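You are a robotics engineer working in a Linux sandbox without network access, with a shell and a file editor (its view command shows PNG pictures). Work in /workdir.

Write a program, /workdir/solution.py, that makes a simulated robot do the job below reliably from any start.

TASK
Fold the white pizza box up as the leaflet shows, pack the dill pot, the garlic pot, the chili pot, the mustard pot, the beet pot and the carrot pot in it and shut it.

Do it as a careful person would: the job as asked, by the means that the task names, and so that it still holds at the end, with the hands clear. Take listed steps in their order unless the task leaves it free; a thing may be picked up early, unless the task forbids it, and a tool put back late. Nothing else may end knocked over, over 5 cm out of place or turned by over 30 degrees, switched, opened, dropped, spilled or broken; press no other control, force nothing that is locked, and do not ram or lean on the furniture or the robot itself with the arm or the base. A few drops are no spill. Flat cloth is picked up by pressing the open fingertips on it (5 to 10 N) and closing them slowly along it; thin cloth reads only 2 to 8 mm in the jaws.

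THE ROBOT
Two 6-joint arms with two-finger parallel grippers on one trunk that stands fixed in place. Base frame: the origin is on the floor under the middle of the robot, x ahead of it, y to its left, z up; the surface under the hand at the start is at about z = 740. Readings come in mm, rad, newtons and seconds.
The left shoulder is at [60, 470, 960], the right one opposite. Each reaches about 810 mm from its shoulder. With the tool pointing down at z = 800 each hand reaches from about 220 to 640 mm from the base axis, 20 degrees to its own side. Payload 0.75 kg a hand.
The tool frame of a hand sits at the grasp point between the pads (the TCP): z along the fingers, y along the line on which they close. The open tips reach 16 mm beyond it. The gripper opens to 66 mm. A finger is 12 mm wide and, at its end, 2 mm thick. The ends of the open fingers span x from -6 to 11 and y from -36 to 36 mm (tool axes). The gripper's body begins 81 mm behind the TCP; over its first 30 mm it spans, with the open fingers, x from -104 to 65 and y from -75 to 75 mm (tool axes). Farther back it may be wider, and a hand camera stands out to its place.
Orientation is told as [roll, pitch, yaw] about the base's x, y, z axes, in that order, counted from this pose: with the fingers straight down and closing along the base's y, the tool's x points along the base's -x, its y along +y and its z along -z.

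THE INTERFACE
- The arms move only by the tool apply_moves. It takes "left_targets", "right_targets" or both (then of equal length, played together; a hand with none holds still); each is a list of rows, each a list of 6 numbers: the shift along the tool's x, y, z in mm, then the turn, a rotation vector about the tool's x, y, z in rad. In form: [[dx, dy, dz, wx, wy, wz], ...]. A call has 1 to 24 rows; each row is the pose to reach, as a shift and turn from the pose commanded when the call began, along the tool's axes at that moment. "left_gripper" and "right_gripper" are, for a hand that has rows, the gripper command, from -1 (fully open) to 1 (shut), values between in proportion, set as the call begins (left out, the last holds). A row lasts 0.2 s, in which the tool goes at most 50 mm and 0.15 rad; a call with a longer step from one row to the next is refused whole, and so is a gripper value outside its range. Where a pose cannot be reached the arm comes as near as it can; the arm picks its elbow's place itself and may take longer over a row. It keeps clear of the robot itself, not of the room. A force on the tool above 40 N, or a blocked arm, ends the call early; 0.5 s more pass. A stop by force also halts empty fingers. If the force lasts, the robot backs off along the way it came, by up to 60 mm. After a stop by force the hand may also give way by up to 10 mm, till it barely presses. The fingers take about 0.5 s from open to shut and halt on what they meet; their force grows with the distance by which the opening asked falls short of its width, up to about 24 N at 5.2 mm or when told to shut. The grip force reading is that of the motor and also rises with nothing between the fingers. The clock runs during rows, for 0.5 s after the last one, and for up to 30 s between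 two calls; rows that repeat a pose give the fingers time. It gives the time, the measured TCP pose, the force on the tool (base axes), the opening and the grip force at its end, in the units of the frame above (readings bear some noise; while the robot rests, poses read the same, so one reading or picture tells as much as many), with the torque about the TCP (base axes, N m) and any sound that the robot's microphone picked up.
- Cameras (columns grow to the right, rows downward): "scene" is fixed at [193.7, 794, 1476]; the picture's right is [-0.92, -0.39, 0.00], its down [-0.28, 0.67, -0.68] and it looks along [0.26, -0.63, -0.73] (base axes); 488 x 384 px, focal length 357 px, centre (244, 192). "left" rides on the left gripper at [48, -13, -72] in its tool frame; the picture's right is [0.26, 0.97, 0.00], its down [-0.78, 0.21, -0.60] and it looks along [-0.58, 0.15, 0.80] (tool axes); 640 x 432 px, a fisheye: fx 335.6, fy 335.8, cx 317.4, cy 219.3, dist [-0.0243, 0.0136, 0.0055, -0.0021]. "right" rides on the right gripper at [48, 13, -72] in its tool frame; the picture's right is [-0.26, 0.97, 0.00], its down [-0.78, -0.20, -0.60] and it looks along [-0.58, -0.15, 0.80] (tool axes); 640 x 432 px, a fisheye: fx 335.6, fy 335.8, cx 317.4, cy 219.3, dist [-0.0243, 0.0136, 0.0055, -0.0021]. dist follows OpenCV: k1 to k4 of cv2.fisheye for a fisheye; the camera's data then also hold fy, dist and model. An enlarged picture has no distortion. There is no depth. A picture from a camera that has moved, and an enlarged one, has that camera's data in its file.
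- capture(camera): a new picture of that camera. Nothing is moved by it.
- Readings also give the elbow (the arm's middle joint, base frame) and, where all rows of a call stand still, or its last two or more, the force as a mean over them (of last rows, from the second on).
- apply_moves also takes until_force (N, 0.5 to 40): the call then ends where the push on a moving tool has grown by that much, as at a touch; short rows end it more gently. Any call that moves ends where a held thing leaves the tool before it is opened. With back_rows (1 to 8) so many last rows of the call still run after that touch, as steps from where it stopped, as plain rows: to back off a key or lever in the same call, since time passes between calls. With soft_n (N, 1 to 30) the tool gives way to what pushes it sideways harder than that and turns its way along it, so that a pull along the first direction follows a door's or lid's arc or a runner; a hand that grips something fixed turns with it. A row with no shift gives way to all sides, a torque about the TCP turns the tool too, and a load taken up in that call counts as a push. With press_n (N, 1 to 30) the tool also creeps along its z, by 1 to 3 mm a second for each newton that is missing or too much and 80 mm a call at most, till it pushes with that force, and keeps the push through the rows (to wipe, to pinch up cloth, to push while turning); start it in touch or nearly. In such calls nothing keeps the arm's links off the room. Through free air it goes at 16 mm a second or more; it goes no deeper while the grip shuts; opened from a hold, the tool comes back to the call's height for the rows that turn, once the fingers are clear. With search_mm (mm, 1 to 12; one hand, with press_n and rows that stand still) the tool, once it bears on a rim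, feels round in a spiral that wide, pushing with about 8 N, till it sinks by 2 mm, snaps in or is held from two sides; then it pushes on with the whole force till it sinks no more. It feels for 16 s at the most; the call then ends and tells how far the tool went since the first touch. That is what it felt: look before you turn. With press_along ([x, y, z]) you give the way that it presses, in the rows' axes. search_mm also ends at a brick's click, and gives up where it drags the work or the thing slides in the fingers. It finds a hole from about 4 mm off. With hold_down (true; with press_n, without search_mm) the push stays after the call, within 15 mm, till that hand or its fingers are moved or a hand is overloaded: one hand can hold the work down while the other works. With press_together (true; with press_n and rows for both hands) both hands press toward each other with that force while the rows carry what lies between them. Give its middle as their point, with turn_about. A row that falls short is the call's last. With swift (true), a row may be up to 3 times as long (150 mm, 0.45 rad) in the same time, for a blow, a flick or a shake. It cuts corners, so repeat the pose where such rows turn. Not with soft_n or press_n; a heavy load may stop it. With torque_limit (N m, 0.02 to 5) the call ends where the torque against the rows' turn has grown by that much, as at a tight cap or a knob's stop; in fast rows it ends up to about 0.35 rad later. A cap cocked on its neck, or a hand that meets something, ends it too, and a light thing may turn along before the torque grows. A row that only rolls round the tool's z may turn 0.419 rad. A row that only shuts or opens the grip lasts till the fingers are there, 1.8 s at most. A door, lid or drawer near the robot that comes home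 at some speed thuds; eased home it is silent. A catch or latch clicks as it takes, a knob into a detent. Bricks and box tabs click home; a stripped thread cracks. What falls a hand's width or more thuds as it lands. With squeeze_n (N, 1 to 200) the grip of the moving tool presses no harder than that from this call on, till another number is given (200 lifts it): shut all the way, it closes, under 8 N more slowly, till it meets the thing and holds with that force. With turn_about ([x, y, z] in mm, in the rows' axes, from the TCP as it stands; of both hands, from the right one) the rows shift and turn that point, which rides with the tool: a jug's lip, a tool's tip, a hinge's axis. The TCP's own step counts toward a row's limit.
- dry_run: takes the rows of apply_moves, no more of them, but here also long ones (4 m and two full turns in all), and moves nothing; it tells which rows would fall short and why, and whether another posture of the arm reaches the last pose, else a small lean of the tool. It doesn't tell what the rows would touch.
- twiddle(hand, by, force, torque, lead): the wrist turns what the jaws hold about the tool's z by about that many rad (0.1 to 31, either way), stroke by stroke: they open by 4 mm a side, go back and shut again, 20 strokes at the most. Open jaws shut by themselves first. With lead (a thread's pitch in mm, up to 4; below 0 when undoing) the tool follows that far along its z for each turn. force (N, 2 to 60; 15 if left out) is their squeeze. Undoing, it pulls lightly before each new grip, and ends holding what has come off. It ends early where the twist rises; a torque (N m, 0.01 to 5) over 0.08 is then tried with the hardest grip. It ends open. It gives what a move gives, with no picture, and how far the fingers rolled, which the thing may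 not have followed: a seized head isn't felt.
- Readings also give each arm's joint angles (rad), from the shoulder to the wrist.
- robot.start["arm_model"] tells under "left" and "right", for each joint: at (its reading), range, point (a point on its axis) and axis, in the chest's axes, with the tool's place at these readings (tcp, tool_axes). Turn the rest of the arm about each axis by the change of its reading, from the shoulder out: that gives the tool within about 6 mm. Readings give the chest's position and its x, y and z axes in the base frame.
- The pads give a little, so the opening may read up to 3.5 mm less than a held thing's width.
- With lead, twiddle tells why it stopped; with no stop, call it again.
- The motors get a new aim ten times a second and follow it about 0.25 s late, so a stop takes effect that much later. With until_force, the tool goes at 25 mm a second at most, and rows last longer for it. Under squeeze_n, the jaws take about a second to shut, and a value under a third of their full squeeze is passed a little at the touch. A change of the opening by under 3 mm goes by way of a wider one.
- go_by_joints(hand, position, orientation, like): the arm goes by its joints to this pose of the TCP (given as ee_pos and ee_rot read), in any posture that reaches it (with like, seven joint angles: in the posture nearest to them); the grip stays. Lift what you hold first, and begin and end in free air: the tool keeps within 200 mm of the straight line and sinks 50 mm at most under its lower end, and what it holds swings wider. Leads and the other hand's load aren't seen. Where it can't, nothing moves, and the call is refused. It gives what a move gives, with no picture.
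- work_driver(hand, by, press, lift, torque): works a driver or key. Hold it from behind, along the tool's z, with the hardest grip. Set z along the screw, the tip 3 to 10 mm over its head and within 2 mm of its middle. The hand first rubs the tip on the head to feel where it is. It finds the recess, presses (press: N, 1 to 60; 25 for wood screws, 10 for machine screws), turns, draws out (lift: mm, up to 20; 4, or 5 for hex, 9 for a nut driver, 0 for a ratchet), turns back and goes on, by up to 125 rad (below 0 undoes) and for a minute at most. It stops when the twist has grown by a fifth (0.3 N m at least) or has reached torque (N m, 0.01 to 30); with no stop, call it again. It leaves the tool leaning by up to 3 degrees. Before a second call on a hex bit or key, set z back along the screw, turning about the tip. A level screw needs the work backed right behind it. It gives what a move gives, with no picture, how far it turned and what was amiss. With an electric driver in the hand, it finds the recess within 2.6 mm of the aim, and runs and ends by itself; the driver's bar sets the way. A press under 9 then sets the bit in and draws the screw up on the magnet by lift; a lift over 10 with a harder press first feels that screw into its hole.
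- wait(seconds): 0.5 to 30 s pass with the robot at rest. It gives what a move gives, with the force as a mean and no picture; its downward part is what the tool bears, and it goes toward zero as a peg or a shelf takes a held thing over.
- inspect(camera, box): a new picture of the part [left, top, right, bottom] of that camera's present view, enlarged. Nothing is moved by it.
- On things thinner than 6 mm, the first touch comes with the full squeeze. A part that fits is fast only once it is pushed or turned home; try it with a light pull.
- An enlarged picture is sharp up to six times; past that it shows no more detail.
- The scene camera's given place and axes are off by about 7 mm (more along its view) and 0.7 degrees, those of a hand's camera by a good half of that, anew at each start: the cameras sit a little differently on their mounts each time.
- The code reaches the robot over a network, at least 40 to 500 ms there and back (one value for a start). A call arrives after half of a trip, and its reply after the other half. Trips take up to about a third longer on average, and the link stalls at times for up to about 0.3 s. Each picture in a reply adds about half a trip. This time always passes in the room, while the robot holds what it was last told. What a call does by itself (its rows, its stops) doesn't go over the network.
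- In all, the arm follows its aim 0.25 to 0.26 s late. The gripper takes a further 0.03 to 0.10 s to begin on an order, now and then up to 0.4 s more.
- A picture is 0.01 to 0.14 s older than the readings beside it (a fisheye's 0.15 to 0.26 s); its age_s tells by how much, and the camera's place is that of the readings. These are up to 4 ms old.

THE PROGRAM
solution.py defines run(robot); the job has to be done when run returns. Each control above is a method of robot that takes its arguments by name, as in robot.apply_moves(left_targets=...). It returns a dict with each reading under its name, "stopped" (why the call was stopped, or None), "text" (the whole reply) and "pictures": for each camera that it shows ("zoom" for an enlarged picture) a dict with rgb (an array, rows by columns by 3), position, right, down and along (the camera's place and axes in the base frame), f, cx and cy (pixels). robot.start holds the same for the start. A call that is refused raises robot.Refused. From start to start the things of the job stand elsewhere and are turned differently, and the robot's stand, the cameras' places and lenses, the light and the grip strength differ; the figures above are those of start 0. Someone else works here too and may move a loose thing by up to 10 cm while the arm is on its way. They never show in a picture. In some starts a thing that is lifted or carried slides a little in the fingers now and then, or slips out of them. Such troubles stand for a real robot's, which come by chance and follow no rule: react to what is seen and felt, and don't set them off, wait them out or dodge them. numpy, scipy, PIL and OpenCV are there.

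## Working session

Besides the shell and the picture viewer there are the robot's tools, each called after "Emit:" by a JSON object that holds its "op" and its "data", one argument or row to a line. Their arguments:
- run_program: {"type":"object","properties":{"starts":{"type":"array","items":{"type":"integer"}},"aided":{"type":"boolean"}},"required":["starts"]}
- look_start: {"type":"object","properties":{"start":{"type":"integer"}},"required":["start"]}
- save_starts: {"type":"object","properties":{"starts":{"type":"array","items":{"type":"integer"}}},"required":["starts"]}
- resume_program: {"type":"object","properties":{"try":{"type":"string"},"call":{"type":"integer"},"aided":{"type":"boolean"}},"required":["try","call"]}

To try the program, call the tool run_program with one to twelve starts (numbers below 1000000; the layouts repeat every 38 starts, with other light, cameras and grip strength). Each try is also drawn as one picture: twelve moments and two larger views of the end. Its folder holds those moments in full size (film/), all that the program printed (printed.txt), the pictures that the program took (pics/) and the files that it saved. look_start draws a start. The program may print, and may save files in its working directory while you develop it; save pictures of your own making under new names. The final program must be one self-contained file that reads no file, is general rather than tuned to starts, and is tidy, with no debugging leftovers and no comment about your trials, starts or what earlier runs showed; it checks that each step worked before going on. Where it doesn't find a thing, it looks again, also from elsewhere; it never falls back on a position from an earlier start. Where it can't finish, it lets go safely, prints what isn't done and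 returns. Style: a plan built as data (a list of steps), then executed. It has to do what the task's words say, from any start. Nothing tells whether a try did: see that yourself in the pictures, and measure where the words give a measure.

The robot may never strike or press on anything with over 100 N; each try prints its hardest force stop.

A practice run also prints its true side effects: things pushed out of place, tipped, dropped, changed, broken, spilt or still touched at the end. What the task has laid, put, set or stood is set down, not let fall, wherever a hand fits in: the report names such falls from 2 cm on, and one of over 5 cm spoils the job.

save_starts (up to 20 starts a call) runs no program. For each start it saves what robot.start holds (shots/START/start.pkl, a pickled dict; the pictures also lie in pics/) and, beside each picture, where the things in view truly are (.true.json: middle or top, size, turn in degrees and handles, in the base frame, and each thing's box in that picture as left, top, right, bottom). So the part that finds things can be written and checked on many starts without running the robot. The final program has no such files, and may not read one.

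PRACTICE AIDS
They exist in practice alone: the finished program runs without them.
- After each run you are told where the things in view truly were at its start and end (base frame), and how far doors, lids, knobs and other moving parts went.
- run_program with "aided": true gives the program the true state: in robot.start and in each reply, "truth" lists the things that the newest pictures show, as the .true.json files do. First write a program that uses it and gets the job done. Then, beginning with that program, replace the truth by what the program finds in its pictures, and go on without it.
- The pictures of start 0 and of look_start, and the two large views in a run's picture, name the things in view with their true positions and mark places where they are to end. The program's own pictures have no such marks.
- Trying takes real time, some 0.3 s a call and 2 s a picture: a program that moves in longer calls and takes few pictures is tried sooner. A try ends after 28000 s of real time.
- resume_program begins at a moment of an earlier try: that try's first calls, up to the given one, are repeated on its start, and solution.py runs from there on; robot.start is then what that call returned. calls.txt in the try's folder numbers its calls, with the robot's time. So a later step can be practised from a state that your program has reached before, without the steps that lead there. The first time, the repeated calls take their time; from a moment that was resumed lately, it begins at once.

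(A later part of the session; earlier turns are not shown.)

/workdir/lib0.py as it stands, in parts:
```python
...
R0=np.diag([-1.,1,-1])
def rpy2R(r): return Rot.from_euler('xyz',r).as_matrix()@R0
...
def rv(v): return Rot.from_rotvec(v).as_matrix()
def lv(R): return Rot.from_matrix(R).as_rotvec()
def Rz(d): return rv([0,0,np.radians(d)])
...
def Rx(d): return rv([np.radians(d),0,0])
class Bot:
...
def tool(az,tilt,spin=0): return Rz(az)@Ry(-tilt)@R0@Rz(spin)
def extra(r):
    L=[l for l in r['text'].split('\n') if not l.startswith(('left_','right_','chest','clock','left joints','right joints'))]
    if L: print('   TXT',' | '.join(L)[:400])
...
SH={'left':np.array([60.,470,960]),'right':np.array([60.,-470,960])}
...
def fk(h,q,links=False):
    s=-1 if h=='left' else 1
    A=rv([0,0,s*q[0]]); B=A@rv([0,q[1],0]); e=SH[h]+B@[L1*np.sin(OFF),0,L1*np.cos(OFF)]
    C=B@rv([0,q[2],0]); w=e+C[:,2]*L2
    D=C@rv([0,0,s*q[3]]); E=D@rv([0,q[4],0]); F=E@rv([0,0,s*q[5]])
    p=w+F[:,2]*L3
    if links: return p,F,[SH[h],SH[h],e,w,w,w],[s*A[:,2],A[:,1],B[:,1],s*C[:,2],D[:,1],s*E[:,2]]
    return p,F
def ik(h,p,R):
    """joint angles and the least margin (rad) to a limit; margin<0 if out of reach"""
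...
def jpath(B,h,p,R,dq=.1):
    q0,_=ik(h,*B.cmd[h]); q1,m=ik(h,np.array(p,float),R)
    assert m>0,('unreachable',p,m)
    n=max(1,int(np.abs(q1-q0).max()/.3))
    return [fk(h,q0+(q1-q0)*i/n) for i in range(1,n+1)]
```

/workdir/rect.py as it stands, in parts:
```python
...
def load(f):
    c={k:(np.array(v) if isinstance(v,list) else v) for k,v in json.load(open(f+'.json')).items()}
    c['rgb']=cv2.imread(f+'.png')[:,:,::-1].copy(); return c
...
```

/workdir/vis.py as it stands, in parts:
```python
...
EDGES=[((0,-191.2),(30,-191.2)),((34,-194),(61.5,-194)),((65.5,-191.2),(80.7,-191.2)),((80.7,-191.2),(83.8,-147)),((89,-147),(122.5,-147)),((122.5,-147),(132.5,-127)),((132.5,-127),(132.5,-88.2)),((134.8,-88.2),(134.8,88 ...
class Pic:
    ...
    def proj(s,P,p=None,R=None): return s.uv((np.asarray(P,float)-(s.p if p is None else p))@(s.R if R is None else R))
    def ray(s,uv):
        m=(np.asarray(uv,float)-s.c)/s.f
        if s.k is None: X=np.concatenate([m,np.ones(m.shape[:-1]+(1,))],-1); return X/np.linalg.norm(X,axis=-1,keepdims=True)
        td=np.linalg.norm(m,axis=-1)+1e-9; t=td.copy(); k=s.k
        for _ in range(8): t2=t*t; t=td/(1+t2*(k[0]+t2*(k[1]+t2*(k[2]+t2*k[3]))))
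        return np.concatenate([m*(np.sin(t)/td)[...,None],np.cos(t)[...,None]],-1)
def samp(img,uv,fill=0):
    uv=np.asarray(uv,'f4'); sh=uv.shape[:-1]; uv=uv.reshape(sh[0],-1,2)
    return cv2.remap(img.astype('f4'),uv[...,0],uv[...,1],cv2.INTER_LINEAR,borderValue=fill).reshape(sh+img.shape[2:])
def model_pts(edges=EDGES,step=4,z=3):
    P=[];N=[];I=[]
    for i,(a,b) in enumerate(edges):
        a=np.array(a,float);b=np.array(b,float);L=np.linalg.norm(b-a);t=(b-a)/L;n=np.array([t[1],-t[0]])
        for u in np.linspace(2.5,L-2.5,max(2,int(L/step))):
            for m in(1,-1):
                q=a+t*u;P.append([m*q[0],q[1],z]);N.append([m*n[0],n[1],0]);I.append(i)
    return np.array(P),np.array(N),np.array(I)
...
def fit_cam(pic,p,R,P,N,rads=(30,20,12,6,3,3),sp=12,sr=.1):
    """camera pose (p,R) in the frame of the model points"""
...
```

View /workdir/v/a.png

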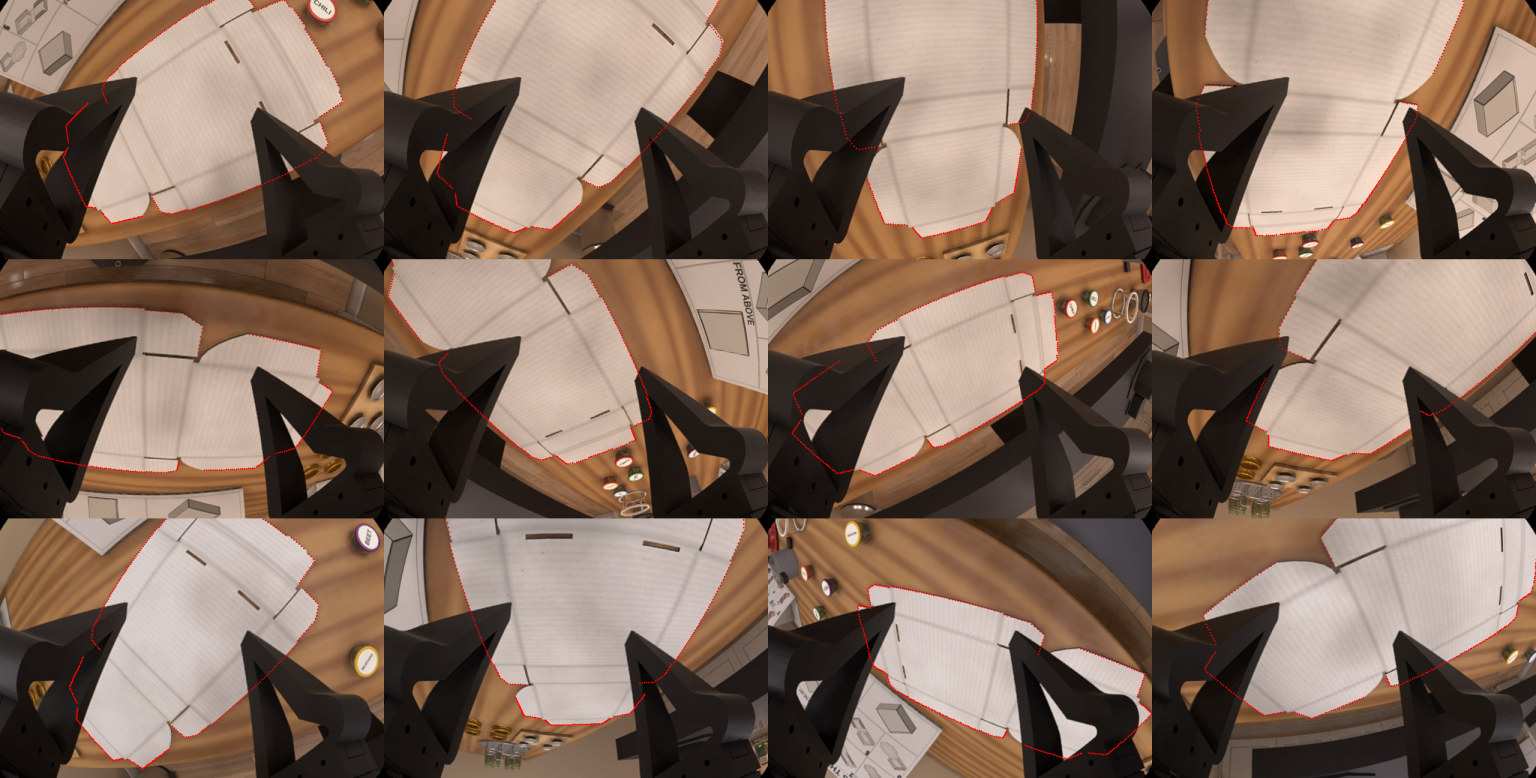

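```bash
cd /workdir; cat > t.py <<'E'
from vis import *
np.set_printoptions(precision=2)
ALL=pickle.load(open('calfit.pkl','rb'))
def grav(q):
    p,F,pts,ax=fk('left',q,1); S,_,e,w=pts[:4]
    M=[((S+e)/2,.8,1),((e+w)/2,.85,2),(w+F[:,2]*70,.9,4)]
    return np.array([sum(np.cross(c-pts[j],[0,0,-9.81*m])@ax[j] for c,m,k in M if k>=j)/1000 for j in range(6)])
for run,D in ALL.items():
  for name,use in (('off+mount',[0,1,2]),('+grav',[0,1,2,3]),('+lash',[0,1,2,3,4]),('+signgrav',[0,1,2,3,5])):
    qs=[ik('left',np.array(r['left_ee_pos']),rpy2R(r['left_ee_rot']))[0] for r,*_ in D]
    def f(x,full=False):
        x=x.reshape(6,6)*np.isin(np.arange(6),use)[:,None]; out=[]
        for i,(r,d,pw,Rw,H) in enumerate(D):
            pic=Pic0(d); q=qs[i]; p,R=fk('left',q); mp=R.T@(pic[0]-p); mR=R.T@pic[1]
            g=grav(q); sg=np.sign(q-qs[i-1]) if i else 0*q
            p2,R2=fk('left',q+np.radians(x[0]+x[3]*g+x[4]*sg+x[5]*np.tanh(g/.05)))
            cp=p2+R2@(mp+x[1,:3]); cR=R2@rv(np.radians(x[1,3:]))@mR
            cp=cp+np.r_[x[2,:2],0]; dR=Rw@cR.T
            tip=p2+R2[:,2]*16
            out.append(np.r_[pw+dR@(tip-cp)-tip,np.degrees(lv(dR))*3])
        out=np.array(out)
        return out if full else np.r_[out.ravel(),x.ravel()*.1]
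    def Pic0(d):
        U,_,V=np.linalg.svd(np.c_[d['right'],d['down'],d['along']]); return np.array(d['position']),U@V
    s=least_squares(f,np.zeros(36),loss='soft_l1'); o=f(s.x,1)
    print(run,name,'rms',np.sqrt((o**2).mean(0))/[1,1,1,3,3,3]); print('   ',*[s.x.reshape(6,6)[u] for u in use])
E
python3 t.py
```

```text
007_start11 off+mount rms [1.2  1.91 1.29 0.21 0.43 0.17]
    [ 0.67 -0.39  0.61  0.05 -2.28  0.2 ] [ 1.91 -0.33 -3.81  0.32  0.07  3.23] [-1.98  4.38  0.    0.    0.    0.  ]
007_start11 +grav rms [1.29 1.83 1.26 0.23 0.4  0.17]
    [ 0.69 -0.44  0.27  0.05 -2.36  0.28] [ 2.   -0.36 -3.93  0.32  0.08  3.28] [-1.59  4.35  0.   -0.   -0.   -0.  ] [ 0.   -0.    0.14 -0.35 -0.24  0.  ]
007_start11 +lash rms [1.31 1.71 1.18 0.24 0.41 0.2 ]
    [ 0.77 -0.9   0.69  0.06 -2.32  0.31] [ 1.64 -0.52 -3.17  0.32  0.07  3.26] [-0.42  3.88 -0.   -0.   -0.    0.  ] [0.   0.03 0.09 0.05 0.19 0.  ] [ 0.09 -0.06 -0.08  0.11 -0.02  0.03]
007_start11 +signgrav rms [1.3  1.83 1.25 0.23 0.4  0.17]
    [ 0.7  -0.22  0.16  0.05 -2.36  0.25] [ 1.98 -0.4  -3.97  0.32  0.08  3.25] [-1.59  4.39 -0.    0.    0.   -0.  ] [-0.   -0.    0.12 -0.23 -0.86  0.  ] [-0.   -0.22  0.16 -0.03  0.09  0.  ]
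007_start9 off+mount rms [1.16 1.18 1.61 0.22 0.4  0.15]
    [-0.55 -0.39  0.52  0.99  0.58  0.63] [ 5.73 -1.03 -3.1  -0.49 -0.07 -0.66] [ 3.53 -2.29  0.    0.    0.    0.  ]
007_start9 +grav rms [1.19 1.12 1.55 0.23 0.39 0.15]
    [-0.55 -0.55  0.21  0.98  0.56  0.54] [ 5.82 -1.13 -2.97 -0.48 -0.04 -0.75] [ 4.   -2.55  0.   -0.    0.    0.  ] [0.   0.01 0.14 0.31 0.13 0.  ]
007_start9 +lash rms [1.13 1.1  1.51 0.23 0.39 0.15]
    [-0.56 -0.54  0.18  0.99  0.57  0.54] [ 5.73 -1.06 -2.76 -0.48 -0.05 -0.73] [ 4.24 -2.62  0.   -0.   -0.    0.  ] [-0.   -0.    0.16  0.33 -0.01 -0.  ] [ 0.06  0.05  0.03  0.03 -0.01  0.06]
007_start9 +signgrav rms [1.17 1.06 1.54 0.24 0.4  0.15]
    [-0.56 -0.27  0.09  0.98  0.56  0.52] [ 5.84 -1.13 -3.03 -0.49 -0.03 -0.75] [ 3.96 -2.59 -0.   -0.   -0.   -0.  ] [0.   0.01 0.15 1.14 0.16 0.  ] [-0.   -0.27  0.09 -0.11 -0.    0.  ]
```

```bash
cd /workdir; cat > t.py <<'E'
from vis import *
np.set_printoptions(precision=2)
P,N,I=model_pts()
def grav(q):
    p,F,pts,ax=fk('left',q,1); S,_,e,w=pts[:4]
    M=[((S+e)/2,.8,1),((e+w)/2,.85,2),(w+F[:,2]*70,.9,4)]
    return np.array([sum(np.cross(c-pts[j],[0,0,-9.81*m])@ax[j] for c,m,k in M if k>=j)/1000 for j in range(6)])
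for run in('007_start11','007_start9'):
  st,D=pickle.load(open(f'runs/{run}/cal.pkl','rb'))
  b=[t for t in st['truth'] if t['name']=='white pizza box'][0]; c=np.r_[b['centre'][:2],740]; Q=Rz(b['yaw']); V=[]
  for r,d,cmd in D:
    pic=Pic(d); p,R,i=fit_cam(pic,Q.T@(pic.p-c),Q.T@pic.R,P,N); q=ik('left',np.array(r['left_ee_pos']),rpy2R(r['left_ee_rot']))[0]
    tp,tR=fk('left',q); V.append((pic,q,P[i['ok']],i['tgt'],i['nv'][i['ok']],tR.T@(pic.p-tp),tR.T@pic.R,grav(q),p,R,np.array(r['left_contact_force'])))
  for name,use in (('off+mount',[0,1,2]),('+grav',[0,1,2,3]),('+lash',[0,1,2,3,4]),('+lens',[0,1,2,3,5]),('all',[0,1,2,3,4,5])):
    def f(x,full=False):
        x=x.reshape(6,6)*np.isin(np.arange(6),use)[:,None]; out=[]; e=[]
        for i,(pic,q,X,tgt,nv,mp,mR,g,pp,pR,_) in enumerate(V):
            sg=np.sign(q-V[i-1][1]) if i else 0*q
            p2,R2=fk('left',q+np.radians(x[0]+x[3]*g+x[4]*sg))
            cp=p2+R2@(mp+x[1,:3]); cR=R2@rv(np.radians(x[1,3:]))@mR
            Qb=Q@Rz(x[2,2]); cb=c+np.r_[x[2,:2],x[5,3]]
            uv=pic.proj(X,Qb.T@(cp-cb),Qb.T@cR); uv=pic.c+(uv-pic.c)*(1+x[5,0]/100)+x[5,1:3]
            out.append(((uv-tgt)*nv).sum(1))
            tip=cR.T@(p2+R2[:,2]*16-cp); e.append(np.r_[pp+pR@tip-Qb.T@(cp+cR@tip-cb),np.degrees(lv(pR@(Qb.T@cR).T))])
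        return (np.concatenate(out),np.array(e)) if full else np.r_[np.concatenate(out),x.ravel()*.3]
    s=least_squares(f,np.zeros(36),loss='soft_l1',f_scale=.5); o,e=f(s.x,1)
    print(run,name,'med px %.2f'%np.median(abs(o)),np.sqrt((e**2).mean(0))); print('   ',*[s.x.reshape(6,6)[u] for u in use])
E
python3 t.py
```

```text
007_start11 off+mount med px 0.45 [1.37 1.96 1.32 0.2  0.43 0.17]
    [ 0.53 -0.28  0.4   0.05 -2.13 -0.94] [ 1.55 -0.72 -3.76  0.27  0.11  2.32] [ 2.76 -3.44 -0.08  0.    0.    0.  ]
007_start11 +grav med px 0.44 [1.37 1.95 1.41 0.23 0.42 0.17]
    [ 0.52 -0.55  0.55  0.05 -2.14  2.04] [ 2.25  1.81 -4.07  0.27  0.14  5.29] [ 2.5  -3.02 -0.06  0.    0.   -0.  ] [-0.    0.03 -0.02 -0.18  0.07  0.  ]
007_start11 +lash med px 0.44 [1.39 1.91 1.38 0.23 0.42 0.17]
    [ 0.51 -0.71  0.63  0.06 -2.12  3.77] [ 2.51  3.28 -3.63  0.26  0.14  7.02] [ 2.34 -2.79 -0.05 -0.   -0.    0.  ] [-0.    0.04 -0.02 -0.05  0.15 -0.  ] [ 0.03 -0.01 -0.01  0.01 -0.   -0.02]
007_start11 +lens med px 0.41 [1.06 2.58 2.6  0.29 0.36 0.18]
    [ 0.52 -1.15  0.81  0.03 -1.94  1.47] [ 3.84  0.95 -8.68  0.22  0.1   4.68] [ 2.04 -2.33 -0.03  0.    0.   -0.  ] [ 0.    0.07 -0.06 -0.63 -0.5  -0.  ] [ 0.85  0.24 -0.01  4.51  0.    0.  ]
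007_start11 all med px 0.42 [1.1  2.54 2.63 0.3  0.34 0.19]
    [ 0.51 -1.35  0.93  0.04 -1.9   3.9 ] [ 4.22  3.09 -8.85  0.29  0.06  7.16] [ 1.76 -1.95 -0.02  0.   -0.   -0.  ] [-0.    0.08 -0.07 -0.67 -0.52  0.  ] [ 0.03 -0.   -0.01 -0.01 -0.01 -0.01] [ 0.85 -0.38  0.22  5.15  0.    0.  ]
007_start9 off+mount med px 0.44 [1.32 1.36 1.82 0.17 0.48 0.14]
    [-0.26 -0.29  0.4   0.87  0.6  -0.1 ] [ 5.27 -0.61 -4.02 -0.38  0.05 -1.26] [-4.1   1.01 -0.41  0.    0.    0.  ]
007_start9 +grav med px 0.44 [1.34 1.25 1.73 0.17 0.47 0.14]
    [-0.22 -0.75  0.51  0.88  0.58  0.36] [ 5.47 -0.46 -3.41 -0.41  0.08 -0.82] [-5.22  1.07 -0.43  0.   -0.   -0.  ] [0.   0.03 0.05 0.35 0.33 0.  ]
007_start9 +lash med px 0.44 [1.32 1.21 1.72 0.17 0.47 0.13]
    [-0.21 -0.82  0.56  0.89  0.58  0.65] [ 5.48 -0.17 -3.28 -0.42  0.08 -0.51] [-5.52  1.08 -0.45 -0.   -0.   -0.  ] [-0.    0.03  0.05  0.46  0.28  0.  ] [ 0.03 -0.01 -0.01  0.02 -0.02  0.02]
007_start9 +lens med px 0.35 [1.17 2.2  3.15 0.19 0.45 0.13]
    [-0.2  -1.04  0.53  0.86  0.76  0.56] [ 7.3  -0.86 -6.65 -0.46  0.1  -0.66] [-5.5   1.09 -0.46  0.    0.    0.  ] [ 0.    0.05  0.04  0.16  0.14 -0.  ] [ 0.9   0.22 -0.52  2.24  0.    0.  ]
007_start9 all med px 0.35 [1.19 2.27 3.05 0.19 0.47 0.14]
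    [-0.19 -1.13  0.59  0.88  0.78  0.92] [ 7.41 -0.45 -7.05 -0.51  0.16 -0.34] [-5.78  1.1  -0.48  0.    0.    0.  ] [-0.    0.06  0.03  0.12 -0.01 -0.  ] [ 0.02 -0.   -0.01  0.01 -0.03  0.04] [ 0.9   0.73 -0.82  2.94  0.    0.  ]
```

```bash
cd /workdir; cat > t.py <<'E'
from vis import *
np.set_printoptions(precision=2)
P,N,I=model_pts(); nE=len(EDGES)
U=np.array([np.linalg.norm([abs(p[0])-EDGES[i][0][0],p[1]-EDGES[i][0][1]])/np.linalg.norm(np.subtract(*EDGES[i])) for p,i in zip(P,I)])
V=[]
for k,run in enumerate(('007_start11','007_start9')):
  st,D=pickle.load(open(f'runs/{run}/cal.pkl','rb'))
  b=[t for t in st['truth'] if t['name']=='white pizza box'][0]; c=np.r_[b['centre'][:2],740]; Q=Rz(b['yaw'])
  print(D[0][1]['f'],D[0][1]['cx'],D[0][1]['dist'])
  for r,d,cmd in D:
    pic=Pic(d); p,R,i=fit_cam(pic,Q.T@(pic.p-c),Q.T@pic.R,P,N); q=ik('left',np.array(r['left_ee_pos']),rpy2R(r['left_ee_rot']))[0]
    tp,tR=fk('left',q); V.append((k,c,Q,pic,q,i['ok'],i['tgt'],i['nv'][i['ok']],tR.T@(pic.p-tp),tR.T@pic.R,p,R))
for name in('shape','shape+lens','shape+lens+links'):
    def f(X,full=False):
        A=X[:48].reshape(2,4,6); sh=X[48:48+2*nE].reshape(nE,2); bias=X[-1]; out=[]; e=[]
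        PP=P+N*(sh[I,0]*(1-U)+sh[I,1]*U)[:,None]
        for k,c,Q,pic,q,ok,tgt,nv,mp,mR,pp,pR in V:
            x=A[k]; p2,R2,pts,ax=fk('left',q+np.radians(x[0]),1)
            if 'links' in name: p2=p2+(pts[2]-pts[1])*x[3,3]/300+(pts[3]-pts[2])*x[3,4]/300+[0,0,x[3,5]]; p2=SH['left']+rv(np.radians([x[2,3],x[2,4],0]))@(p2-SH['left']); R2=rv(np.radians([x[2,3],x[2,4],0]))@R2
            cp=p2+R2@(mp+x[1,:3]); cR=R2@rv(np.radians(x[1,3:]))@mR
            Qb=Q@Rz(x[2,2]); cb=c+np.r_[x[2,:2],0]
            uv=pic.proj(PP[ok],Qb.T@(cp-cb),Qb.T@cR)
            if 'lens' in name: uv=pic.c+(uv-pic.c)*(1+x[3,0]/100+x[2,5]/100*((uv-pic.c)**2).sum(1,keepdims=True)/300**2)+x[3,1:3]
            out.append(((uv-tgt)*nv).sum(1)+bias)
            if full:
                p,R,_=fit_cam(pic,pp,pR,PP,N,rads=(3,3))
                tip=cR.T@(p2+R2[:,2]*16-cp); e.append(np.r_[p+R@tip-Qb.T@(cp+cR@tip-cb),np.degrees(lv(R@(Qb.T@cR).T))])
        return (np.concatenate(out),np.array(e)) if full else np.r_[np.concatenate(out),X[:48]*.3,X[48:]*3]
    s=least_squares(f,np.zeros(49+2*nE),loss='soft_l1',f_scale=.5,max_nfev=25); o,e=f(s.x,1)
    print(name,'med px %.2f'%np.median(abs(o)),np.sqrt((e**2).mean(0))); print(s.x[:48].reshape(2,24),s.x[48:])
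E
time python3 t.py
```

```text
335.6 317.4 [-0.02  0.01  0.01 -0.  ]
335.6 317.4 [-0.02  0.01  0.01 -0.  ]
shape med px 0.17 [0.32 0.28 0.26 0.07 0.09 0.05]
[[ 0.51 -0.18  0.28 -0.02 -2.09 -3.55  0.95 -3.26 -4.46  0.24  0.12 -0.32  3.33 -4.73 -0.1   0.   -0.    0.   -0.    0.   -0.   -0.   -0.   -0.  ]
 [-0.39 -0.11  0.23  0.8   0.66  0.56  5.56 -0.35 -4.75 -0.42  0.02 -0.67 -2.58  0.83 -0.27 -0.   -0.   -0.    0.    0.   -0.   -0.   -0.   -0.  ]] [ 0.34  0.37  0.56  0.5   0.35  0.27  0.04 -0.24  0.32  0.24 -0.    0.03 -0.02 -0.1  -0.46 -0.47 -0.07 -0.01  1.06  0.74  1.91  1.97  0.58  0.63  3.28  4.52  1.25  1.12  4.28  4.24  0.01]
shape+lens med px 0.17 [0.33 0.33 0.45 0.09 0.12 0.06]
[[ 0.51 -0.18  0.28 -0.02 -2.1  -3.66  0.95 -3.3  -4.19  0.23  0.18 -0.46  3.34 -4.81 -0.09 -0.    0.   -0.14  0.07  0.28 -0.48  0.   -0.   -0.  ]
 [-0.4  -0.1   0.22  0.8   0.67  0.43  5.77 -0.61 -5.07 -0.32 -0.01 -0.72 -2.56  0.83 -0.27 -0.   -0.   -0.03  0.18 -0.78 -0.02 -0.   -0.    0.  ]] [ 0.33  0.36  0.56  0.52  0.36  0.27  0.11 -0.18  0.33  0.24  0.01  0.04  0.02 -0.07 -0.42 -0.44 -0.04  0.02  1.09  0.78  1.99  2.04  0.63  0.69  3.36  4.6   1.31  1.16  4.32  4.28 -0.09]
shape+lens+links med px 0.13 [0.24 0.34 0.45 0.07 0.1  0.05]
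[[ 0.56  0.19  0.23  0.01 -2.21  0.21  1.77  0.   -5.79  0.28  0.09  3.46  1.61 -1.66 -0.15 -0.07 -0.23 -0.08  0.22 -0.29  0.38 -2.4  -1.75  0.02]
 [-0.16 -0.06  0.18  0.75  0.68  0.61  5.54 -0.47 -5.84 -0.35  0.01 -0.63 -6.44  1.12 -0.47 -0.13  0.06 -0.04  0.18 -0.52 -0.21 -1.93 -1.89 -1.22]] [ 0.04  0.06  0.22  0.19  0.07  0.04 -0.49 -0.77  0.33  0.22 -0.64 -0.59 -0.82 -0.9  -1.26 -1.32 -0.9  -0.9  -0.46 -0.76  0.06  0.1  -0.16 -0.12  0.31  1.59 -0.1  -0.22  0.88  0.83 -0.02]
real	0m52.322s
user	1m5.544s
sys	0m1.075s
```

```bash
cd /workdir; cat > t.py <<'E'
from vis import *
np.set_printoptions(precision=2)
ims=[]
for h in('left','right'):
    acc=0
    for s in range(38):
        d=pickle.load(open(f'shots/{s}/start.pkl','rb')); pic=Pic(d['pictures'][h]); acc=acc+(pic.rgb.max(2)<70)/38
        p,R=np.array(d[h+'_ee_pos']),rpy2R(d[h+'_ee_rot'])
        if s<3: print(h,R.T@(pic.p-p),(R.T@pic.R).T.ravel()*100,pic.f,pic.c,pic.k)
    im=np.dstack([(255-acc*255).astype('u1')]*3)
    im=cv2.resize(im[90:300,120:520],None,fx=2,fy=2,interpolation=cv2.INTER_CUBIC)
    for y in(-33,33):
        for x in(-6,6):
            u=(pic.proj(p+R@[x,y,16])-[120,90]+.5)*2-.5; cv2.circle(im,tuple(u.round().astype(int).tolist()),2,(255,0,0),-1)
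    ims.append(im)
st,D=pickle.load(open(f'runs/007_start11/cal.pkl','rb'))
a=cv2.resize(D[3][1]['rgb'][90:300,120:520],None,fx=2,fy=2,interpolation=cv2.INTER_CUBIC)
st,D=pickle.load(open(f'runs/007_start9/cal.pkl','rb'))
b=cv2.resize(D[1][1]['rgb'][90:300,120:520],None,fx=2,fy=2,interpolation=cv2.INTER_CUBIC)
cv2.imwrite('v/a.png',np.vstack([np.hstack(ims),np.hstack([a,b])])[...,::-1])
E
python3 t.py
```

```text
left [ 48.45 -11.82 -72.52] [ 25.71  96.64   0.17 -77.51  20.73 -59.69 -57.72  15.22  80.23] [335.6 335.8] [316.9 218.8] [-0.02  0.01  0.01 -0.  ]
left [ 48.98 -13.08 -72.58] [ 25.49  96.7    0.09 -77.61  20.51 -59.63 -57.68  15.13  80.28] [335.6 335.8] [316.9 218.8] [-0.02  0.01  0.01 -0.  ]
left [ 48.68 -12.58 -72.54] [ 25.5   96.69  -0.13 -77.63  20.39 -59.65 -57.65  15.31  80.26] [335.6 335.8] [316.9 218.8] [-0.02  0.01  0.01 -0.  ]
right [ 47.85  12.79 -71.65] [-25.58  96.67   0.18 -77.61 -20.42 -59.67 -57.65 -15.4   80.25] [335.6 335.8] [316.9 218.8] [-0.02  0.01  0.01 -0.  ]
right [ 48.76  13.39 -71.92] [-25.77  96.62   0.08 -77.52 -20.63 -59.71 -57.67 -15.45  80.22] [335.6 335.8] [316.9 218.8] [-0.02  0.01  0.01 -0.  ]
right [ 48.16  13.4  -71.92] [-25.73  96.63  -0.16 -77.51 -20.74 -59.68 -57.7  -15.23  80.24] [335.6 335.8] [316.9 218.8] [-0.02  0.01  0.01 -0.  ]
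```

View /workdir/v/a.png

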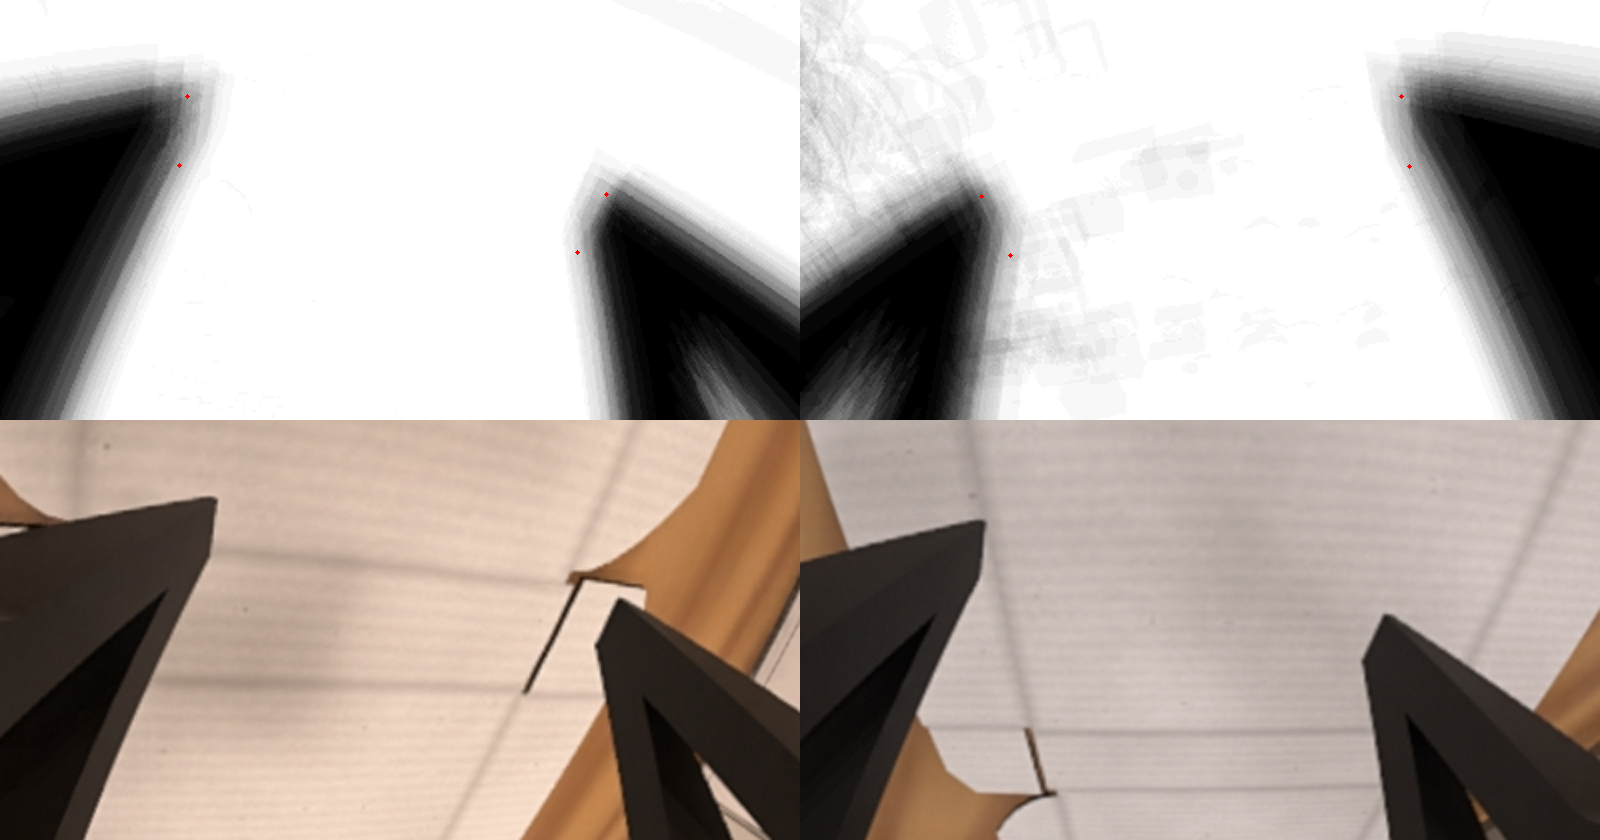

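```bash
cd /workdir; cat >> vis.py <<'E'
MOUNT={'left':(np.array([48.4,-12.9,-72.2]),np.array([[.2565,.9665,0],[-.7758,.2059,-.5965],[-.5765,.153,.8026]]).T)}
MOUNT['right']=(MOUNT['left'][0]*[1,-1,1],np.diag([1,-1,1.])@MOUNT['left'][1]@np.diag([-1,1,1.]))
TIPS=[np.array([(-50,-5),(0,-15),(-3,14),(-23,54)],float),np.array([(42,16),(5,-12),(-5,11),(0,55)],float)]
TIP0=[np.array([207.,146]),np.array([425.,197])]
def find_tips(pic,hand,shape=TIPS,at=TIP0,full=False):
    g=np.log(cv2.GaussianBlur(pic.rgb.astype('f4').max(2),(0,0),.7)+20); out=[]; R=[]
    lin=cv2.GaussianBlur(pic.rgb.astype('f4').max(2),(0,0),.7)
    mir=lambda u:u if hand=='left' else np.stack([2*pic.c[0]-u[...,0],u[...,1]],-1)
    for poly,c,sg in zip(shape,at,(1,-1)):
        P=[];N=[]
        for a,b in zip(poly,poly[1:]):
            t=(b-a)/np.linalg.norm(b-a)
            for u in np.linspace(.12,.88,12): P.append(a+(b-a)*u); N.append(sg*np.array([t[1],-t[0]]))
        P=np.array(P);N=np.array(N)
        G=np.stack(np.meshgrid(np.arange(-28,29.),np.arange(-28,29.)),-1).reshape(-1,1,2)+c
        sc=np.minimum(samp(g,mir(G+P+2*N))-samp(g,mir(G+P-2*N)),.7).mean(1); c=G[sc.argmax(),0]
        for it in range(3):
            o=np.arange(-5,5.1,.5); b=samp(lin,mir((c+P)[:,None]+N[:,None]*o[:,None])); d=np.maximum(b[:,2:]-b[:,:-2],0)**2
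            off=(d*o[1:-1]).sum(1)/(d.sum(1)+1e-6); w=np.minimum(d.max(1)/300,1)/(1+(off/(2 if it==0 else .8))**2)
            x=np.linalg.solve(N.T@(N*w[:,None])+1e-3*np.eye(2),N.T@(w*off)); c=c+x
        out.append(mir(c)); R.append((off-N@x,sc.max()))
    return (np.array(out),R) if full else np.array(out)
E
cat > t.py <<'E'
from vis import *
np.set_printoptions(precision=2)
pics=[(h,Pic(pickle.load(open(f'shots/{s}/start.pkl','rb'))['pictures'][h])) for s in range(38) for h in('left','right')]
shape=[t.copy() for t in TIPS]
for it in range(4):
    r=[find_tips(p,h,shape,full=True) for h,p in pics]
    for k,sg in((0,1),(1,-1)):
        off=np.median([x[1][k][0] for x in r],0).reshape(3,12); u=np.linspace(.12,.88,12); Ls=[]
        for e in range(3):
            a,b=shape[k][e],shape[k][e+1]; t=(b-a)/np.linalg.norm(b-a); n=sg*np.array([t[1],-t[0]]); m,c=np.polyfit(u,off[e],1); Ls.append((a+n*c,b+n*(m+c)))
        X=lambda A,B:A[0]+(A[1]-A[0])*np.linalg.solve(np.c_[A[1]-A[0],B[0]-B[1]],B[0]-A[0])[0]
        s=np.array([Ls[0][0],X(Ls[0],Ls[1]),X(Ls[1],Ls[2]),Ls[2][1]]); shape[k]=s-(s[1]+s[2])/2
print([s.round(1).tolist() for s in shape])
r=[find_tips(p,h,shape,full=True) for h,p in pics]
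U=np.array([x[0] if h=='left' else np.c_[2*p.c[0]-x[0][:,0],x[0][:,1]] for x,(h,p) in zip(r,pics)])
print(U[::2].mean(0),U[1::2].mean(0),U.std(0),np.min([[x[1][0][1],x[1][1][1]] for x in r],0),np.max([np.median(abs(x[1][0][0])) for x in r]))
p,R=MOUNT['left']; pic=pics[0][1]
for k,u in enumerate(U.mean(0)):
    for v in (u,u+shape[k][1],u+shape[k][2]):
        d=R@pic.ray(v); print(k,v,[p+d*(z-p[2])/d[2] for z in(12,14,16)])
E
python3 t.py
```

```text
[[[-48.1, -7.1], [1.7, -15.6], [-1.7, 15.6], [-20.7, 52.9]], [[44.7, 11.1], [6.3, -13.0], [-6.3, 13.0], [1.0, 52.4]]]
[[214.4  143.35]
 [418.34 191.79]] [[211.53 139.28]
 [420.66 189.51]] [[10.15  9.51]
 [ 8.27  7.97]] [0.65 0.55] 0.504446915863427
0 [212.97 141.31] [array([  6.55, -31.86,  12.  ]), array([  5.55, -32.31,  14.  ]), array([  4.56, -32.76,  16.  ])]
0 [214.69 125.72] [array([ 11.35, -31.94,  12.  ]), array([ 10.47, -32.39,  14.  ]), array([  9.59, -32.84,  16.  ])]
0 [211.24 156.91] [array([  1.52, -31.83,  12.  ]), array([  0.41, -32.28,  14.  ]), array([ -0.7 , -32.73,  16.  ])]
1 [419.5  190.65] [array([ 6.26, 30.62, 12.  ]), array([ 5.26, 31.65, 14.  ]), array([ 4.25, 32.69, 16.  ])]
1 [425.81 177.62] [array([11.04, 30.63, 12.  ]), array([10.15, 31.66, 14.  ]), array([ 9.26, 32.7 , 16.  ])]
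1 [413.19 203.68] [array([ 1.29, 30.65, 12.  ]), array([ 0.17, 31.68, 14.  ]), array([-0.95, 32.72, 16.  ])]
```

```bash
cd /workdir; cat > e5.py <<'E'
def run(robot):
    B=Bot(robot); D=[]
    B.go(right=jpath(B,'right',[300,-450,1080],R0),say=False)
    R=tool(0,0)
    def go(p,R=R,rep=1,**k):
        r=B.go(left=[(np.array(p,float),R)]*rep,say=False,**k); D.append((r,B.cmd['left'])); extra(r)
    go([420,150,850]); go([420,150,850],rep=5)
    for ax in (2,0,1):
        for d in list(range(0,-22,-3))+list(range(-18,22,3))+list(range(18,-1,-3)):
            p=np.array([420,150,850.]); p[ax]+=d; go(p)
    for d in (0,2,4,6,4,2,0,-2,-4,0): go([420,150,850],Rx(d)@R)
    for d in (0,2,4,6,4,2,0,-2,-4,0): go([420,150,850],Rz(d)@R)
    go([420,150,780])
    for z in list(range(770,725,-3))+list(range(728,775,3)): go([420,150,z])
    pickle.dump(D,open('d.pkl','wb'))
E
cat lib0.py e5.py > solution.py
```

```text
(no output)
```

Emit:
{"op": "run_program", "data": {
  "starts": [11]
}}

```text
start 11: the program ran to its end; ended at 149 s after 142 calls; force stops 3, the hardest at 41 N; side effects: none; picture: runs/008_start11/film.png
truly, at the start (base frame, mm): white pizza box middle [379.0, 112.0, 741.0], turned -3.0 degrees; dill pot middle [406.0, -206.0, 752.0], turned -114.0 degrees; white pizza box inside top [379.0, 114.0, 743.0], turned -3.0 degrees; garlic pot middle [335.0, -279.0, 752.0], turned -87.0 degrees; chili pot middle [409.0, -115.0, 752.0], turned -159.0 degrees; mustard pot middle [610.0, -90.0, 752.0], turned 152.0 degrees; beet pot middle [566.0, -219.0, 752.0], turned 67.0 degrees; carrot pot middle [335.0, -207.0, 752.0], turned 177.0 degrees; white pizza box front wall middle [374.0, -4.0, 741.0], turned to -0.0 degrees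 (shut 90.0, open 0.0); white pizza box wall top middle [373.0, -31.0, 741.0], turned to -0.0 degrees (shut 90.0, open 0.0); white pizza box left front ear middle [264.0, 0.0, 741.0], turned to -0.0 degrees (shut 90.0, open 0.0); white pizza box inner wall middle [372.0, -58.0, 741.0], turned to 0.0 degrees (shut 90.0, open 0.0); white pizza box left side middle [269.0, 117.0, 741.0], turned to 0.0 degrees (shut 90.0, open 0.0); white pizza box right front ear middle [484.0, -10.0, 741.0], turned to -0.0 degrees (shut 90.0, open 0.0); wiper cage middle [340.0, -390.0, 768.0], turned -70.0 degrees; white pizza box right side middle [490.0, 107.0, 741.0], turned to 0.0 degrees (shut 90.0, open 0.0)
truly, at the end (base frame, mm): white pizza box middle [379.0, 112.0, 741.0], turned -2.0 degrees; dill pot middle [406.0, -206.0, 752.0], turned -114.0 degrees; white pizza box inside top [380.0, 114.0, 743.0], turned -2.0 degrees; garlic pot middle [335.0, -279.0, 752.0], turned -87.0 degrees; chili pot middle [409.0, -115.0, 752.0], turned -159.0 degrees; mustard pot middle [610.0, -90.0, 752.0], turned 152.0 degrees; beet pot middle [566.0, -219.0, 752.0], turned 67.0 degrees; carrot pot middle [335.0, -207.0, 752.0], turned 177.0 degrees; white pizza box right side middle [490.0, 108.0, 742.0], turned to 0.2 degrees (shut 90.0, open 0.0); white pizza box back wall middle [384.0, 228.0, 742.0], turned to 0.0 degrees (shut 90.0, open 0.0); white pizza box right back ear middle [494.0, 223.0, 742.0], turned to 0.4 degrees (shut 90.0, open 0.0); white pizza box left side middle [269.0, 117.0, 742.0], turned to 0.1 degrees (shut 90.0, open 0.0); white pizza box front wall middle [375.0, -4.0, 742.0], turned to 0.1 degrees (shut 90.0, open 0.0); white pizza box left back ear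 middle [274.0, 232.0, 742.0], turned to 0.1 degrees (shut 90.0, open 0.0); white pizza box right front ear middle [485.0, -10.0, 742.0], turned to 0.0 degrees (shut 90.0, open 0.0); white pizza box wall top middle [374.0, -31.0, 742.0], turned to -0.0 degrees (shut 90.0, open 0.0)
truly, parts that move: white pizza box front wall turns from 90 (shut) to 0 (open) degrees: -0 at the start, -0 to 0.2 on the way, 0.1 at the end; white pizza box wall top turns from 90 (shut) to 0 (open) degrees: -0 at the start, -0 to -0 on the way, -0 at the end; white pizza box left front ear turns from 90 (shut) to 0 (open) degrees: -0 at the start, -0 to -0 on the way, -0 at the end; white pizza box inner wall turns from 90 (shut) to 0 (open) degrees: 0 at the start, 0 to 0 on the way, 0 at the end; white pizza box left side turns from 90 (shut) to 0 (open) degrees: 0 at the start, 0 to 0.1 on the way, 0.1 at the end; white pizza box right front ear turns from 90 (shut) to 0 (open) degrees: -0 at the start, -0 to -0 on the way, 0 at the end; white pizza box right side turns from 90 (shut) to 0 (open) degrees: 0 at the start, 0 to 0.2 on the way, 0.2 at the end; white pizza box back wall turns from 90 (shut) to 0 (open) degrees: -0 at the start, -0 to 0.2 on the way, 0 at the end
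STOP stopped in row 1 (left hand): the force on the tool passed its limit at 40 N (the readings are from after the stop); the commanded pose is now the measured one
   TXT stops so far: 1, the hardest at 40 N | stopped in row 1 (left hand): the force on the tool passed its limit at 40 N (the readings are from after the stop); the commanded pose is now the measured one
STOP stopped in row 1 (left hand): the force on the tool passed its limit at 41 N (the readings are from after the stop); the commanded pose is now the measured one
   TXT stops so far: 2, the hardest at 41 N | stopped in row 1 (left hand): the force on the tool passed its limit at 41 N (the readings are from after the stop); the commanded pose is now the measured one
STOP stopped in row 1 (left hand): the force on the tool passed its limit at 40 N (the readings are from after the stop); the commanded pose is now the measured one
   TXT stops so far: 3, the hardest at 41 N | stopped in row 1 (left hand): the force on the tool passed its limit at 40 N (the readings are from after the stop); the commanded pose is now the measured one
   TXT stops so far: 3, the hardest at 41 N
   TXT stops so far: 3, the hardest at 41 N
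   TXT stops so far: 3, the hardest at 41 N
   TXT stops so far: 3, the hardest at 41 N
   TXT stops so far: 3, the hardest at 41 N
   TXT stops so far: 3, the hardest at 41 N
   TXT stops so far: 3, the hardest at 41 N
   TXT stops so far: 3, the hardest at 41 N
   TXT stops so far: 3, the hardest at 41 N
   TXT stops so far: 3, the hardest at 41 N
   TXT stops so far: 3, the hardest at 41 N
   TXT stops so far: 3, the hardest at 41 N
   TXT stops so far: 3, the hardest at 41 N
   TXT stops so far: 3, the hardest at 41 N
   TXT stops so far: 3, the hardest at 41 N
```

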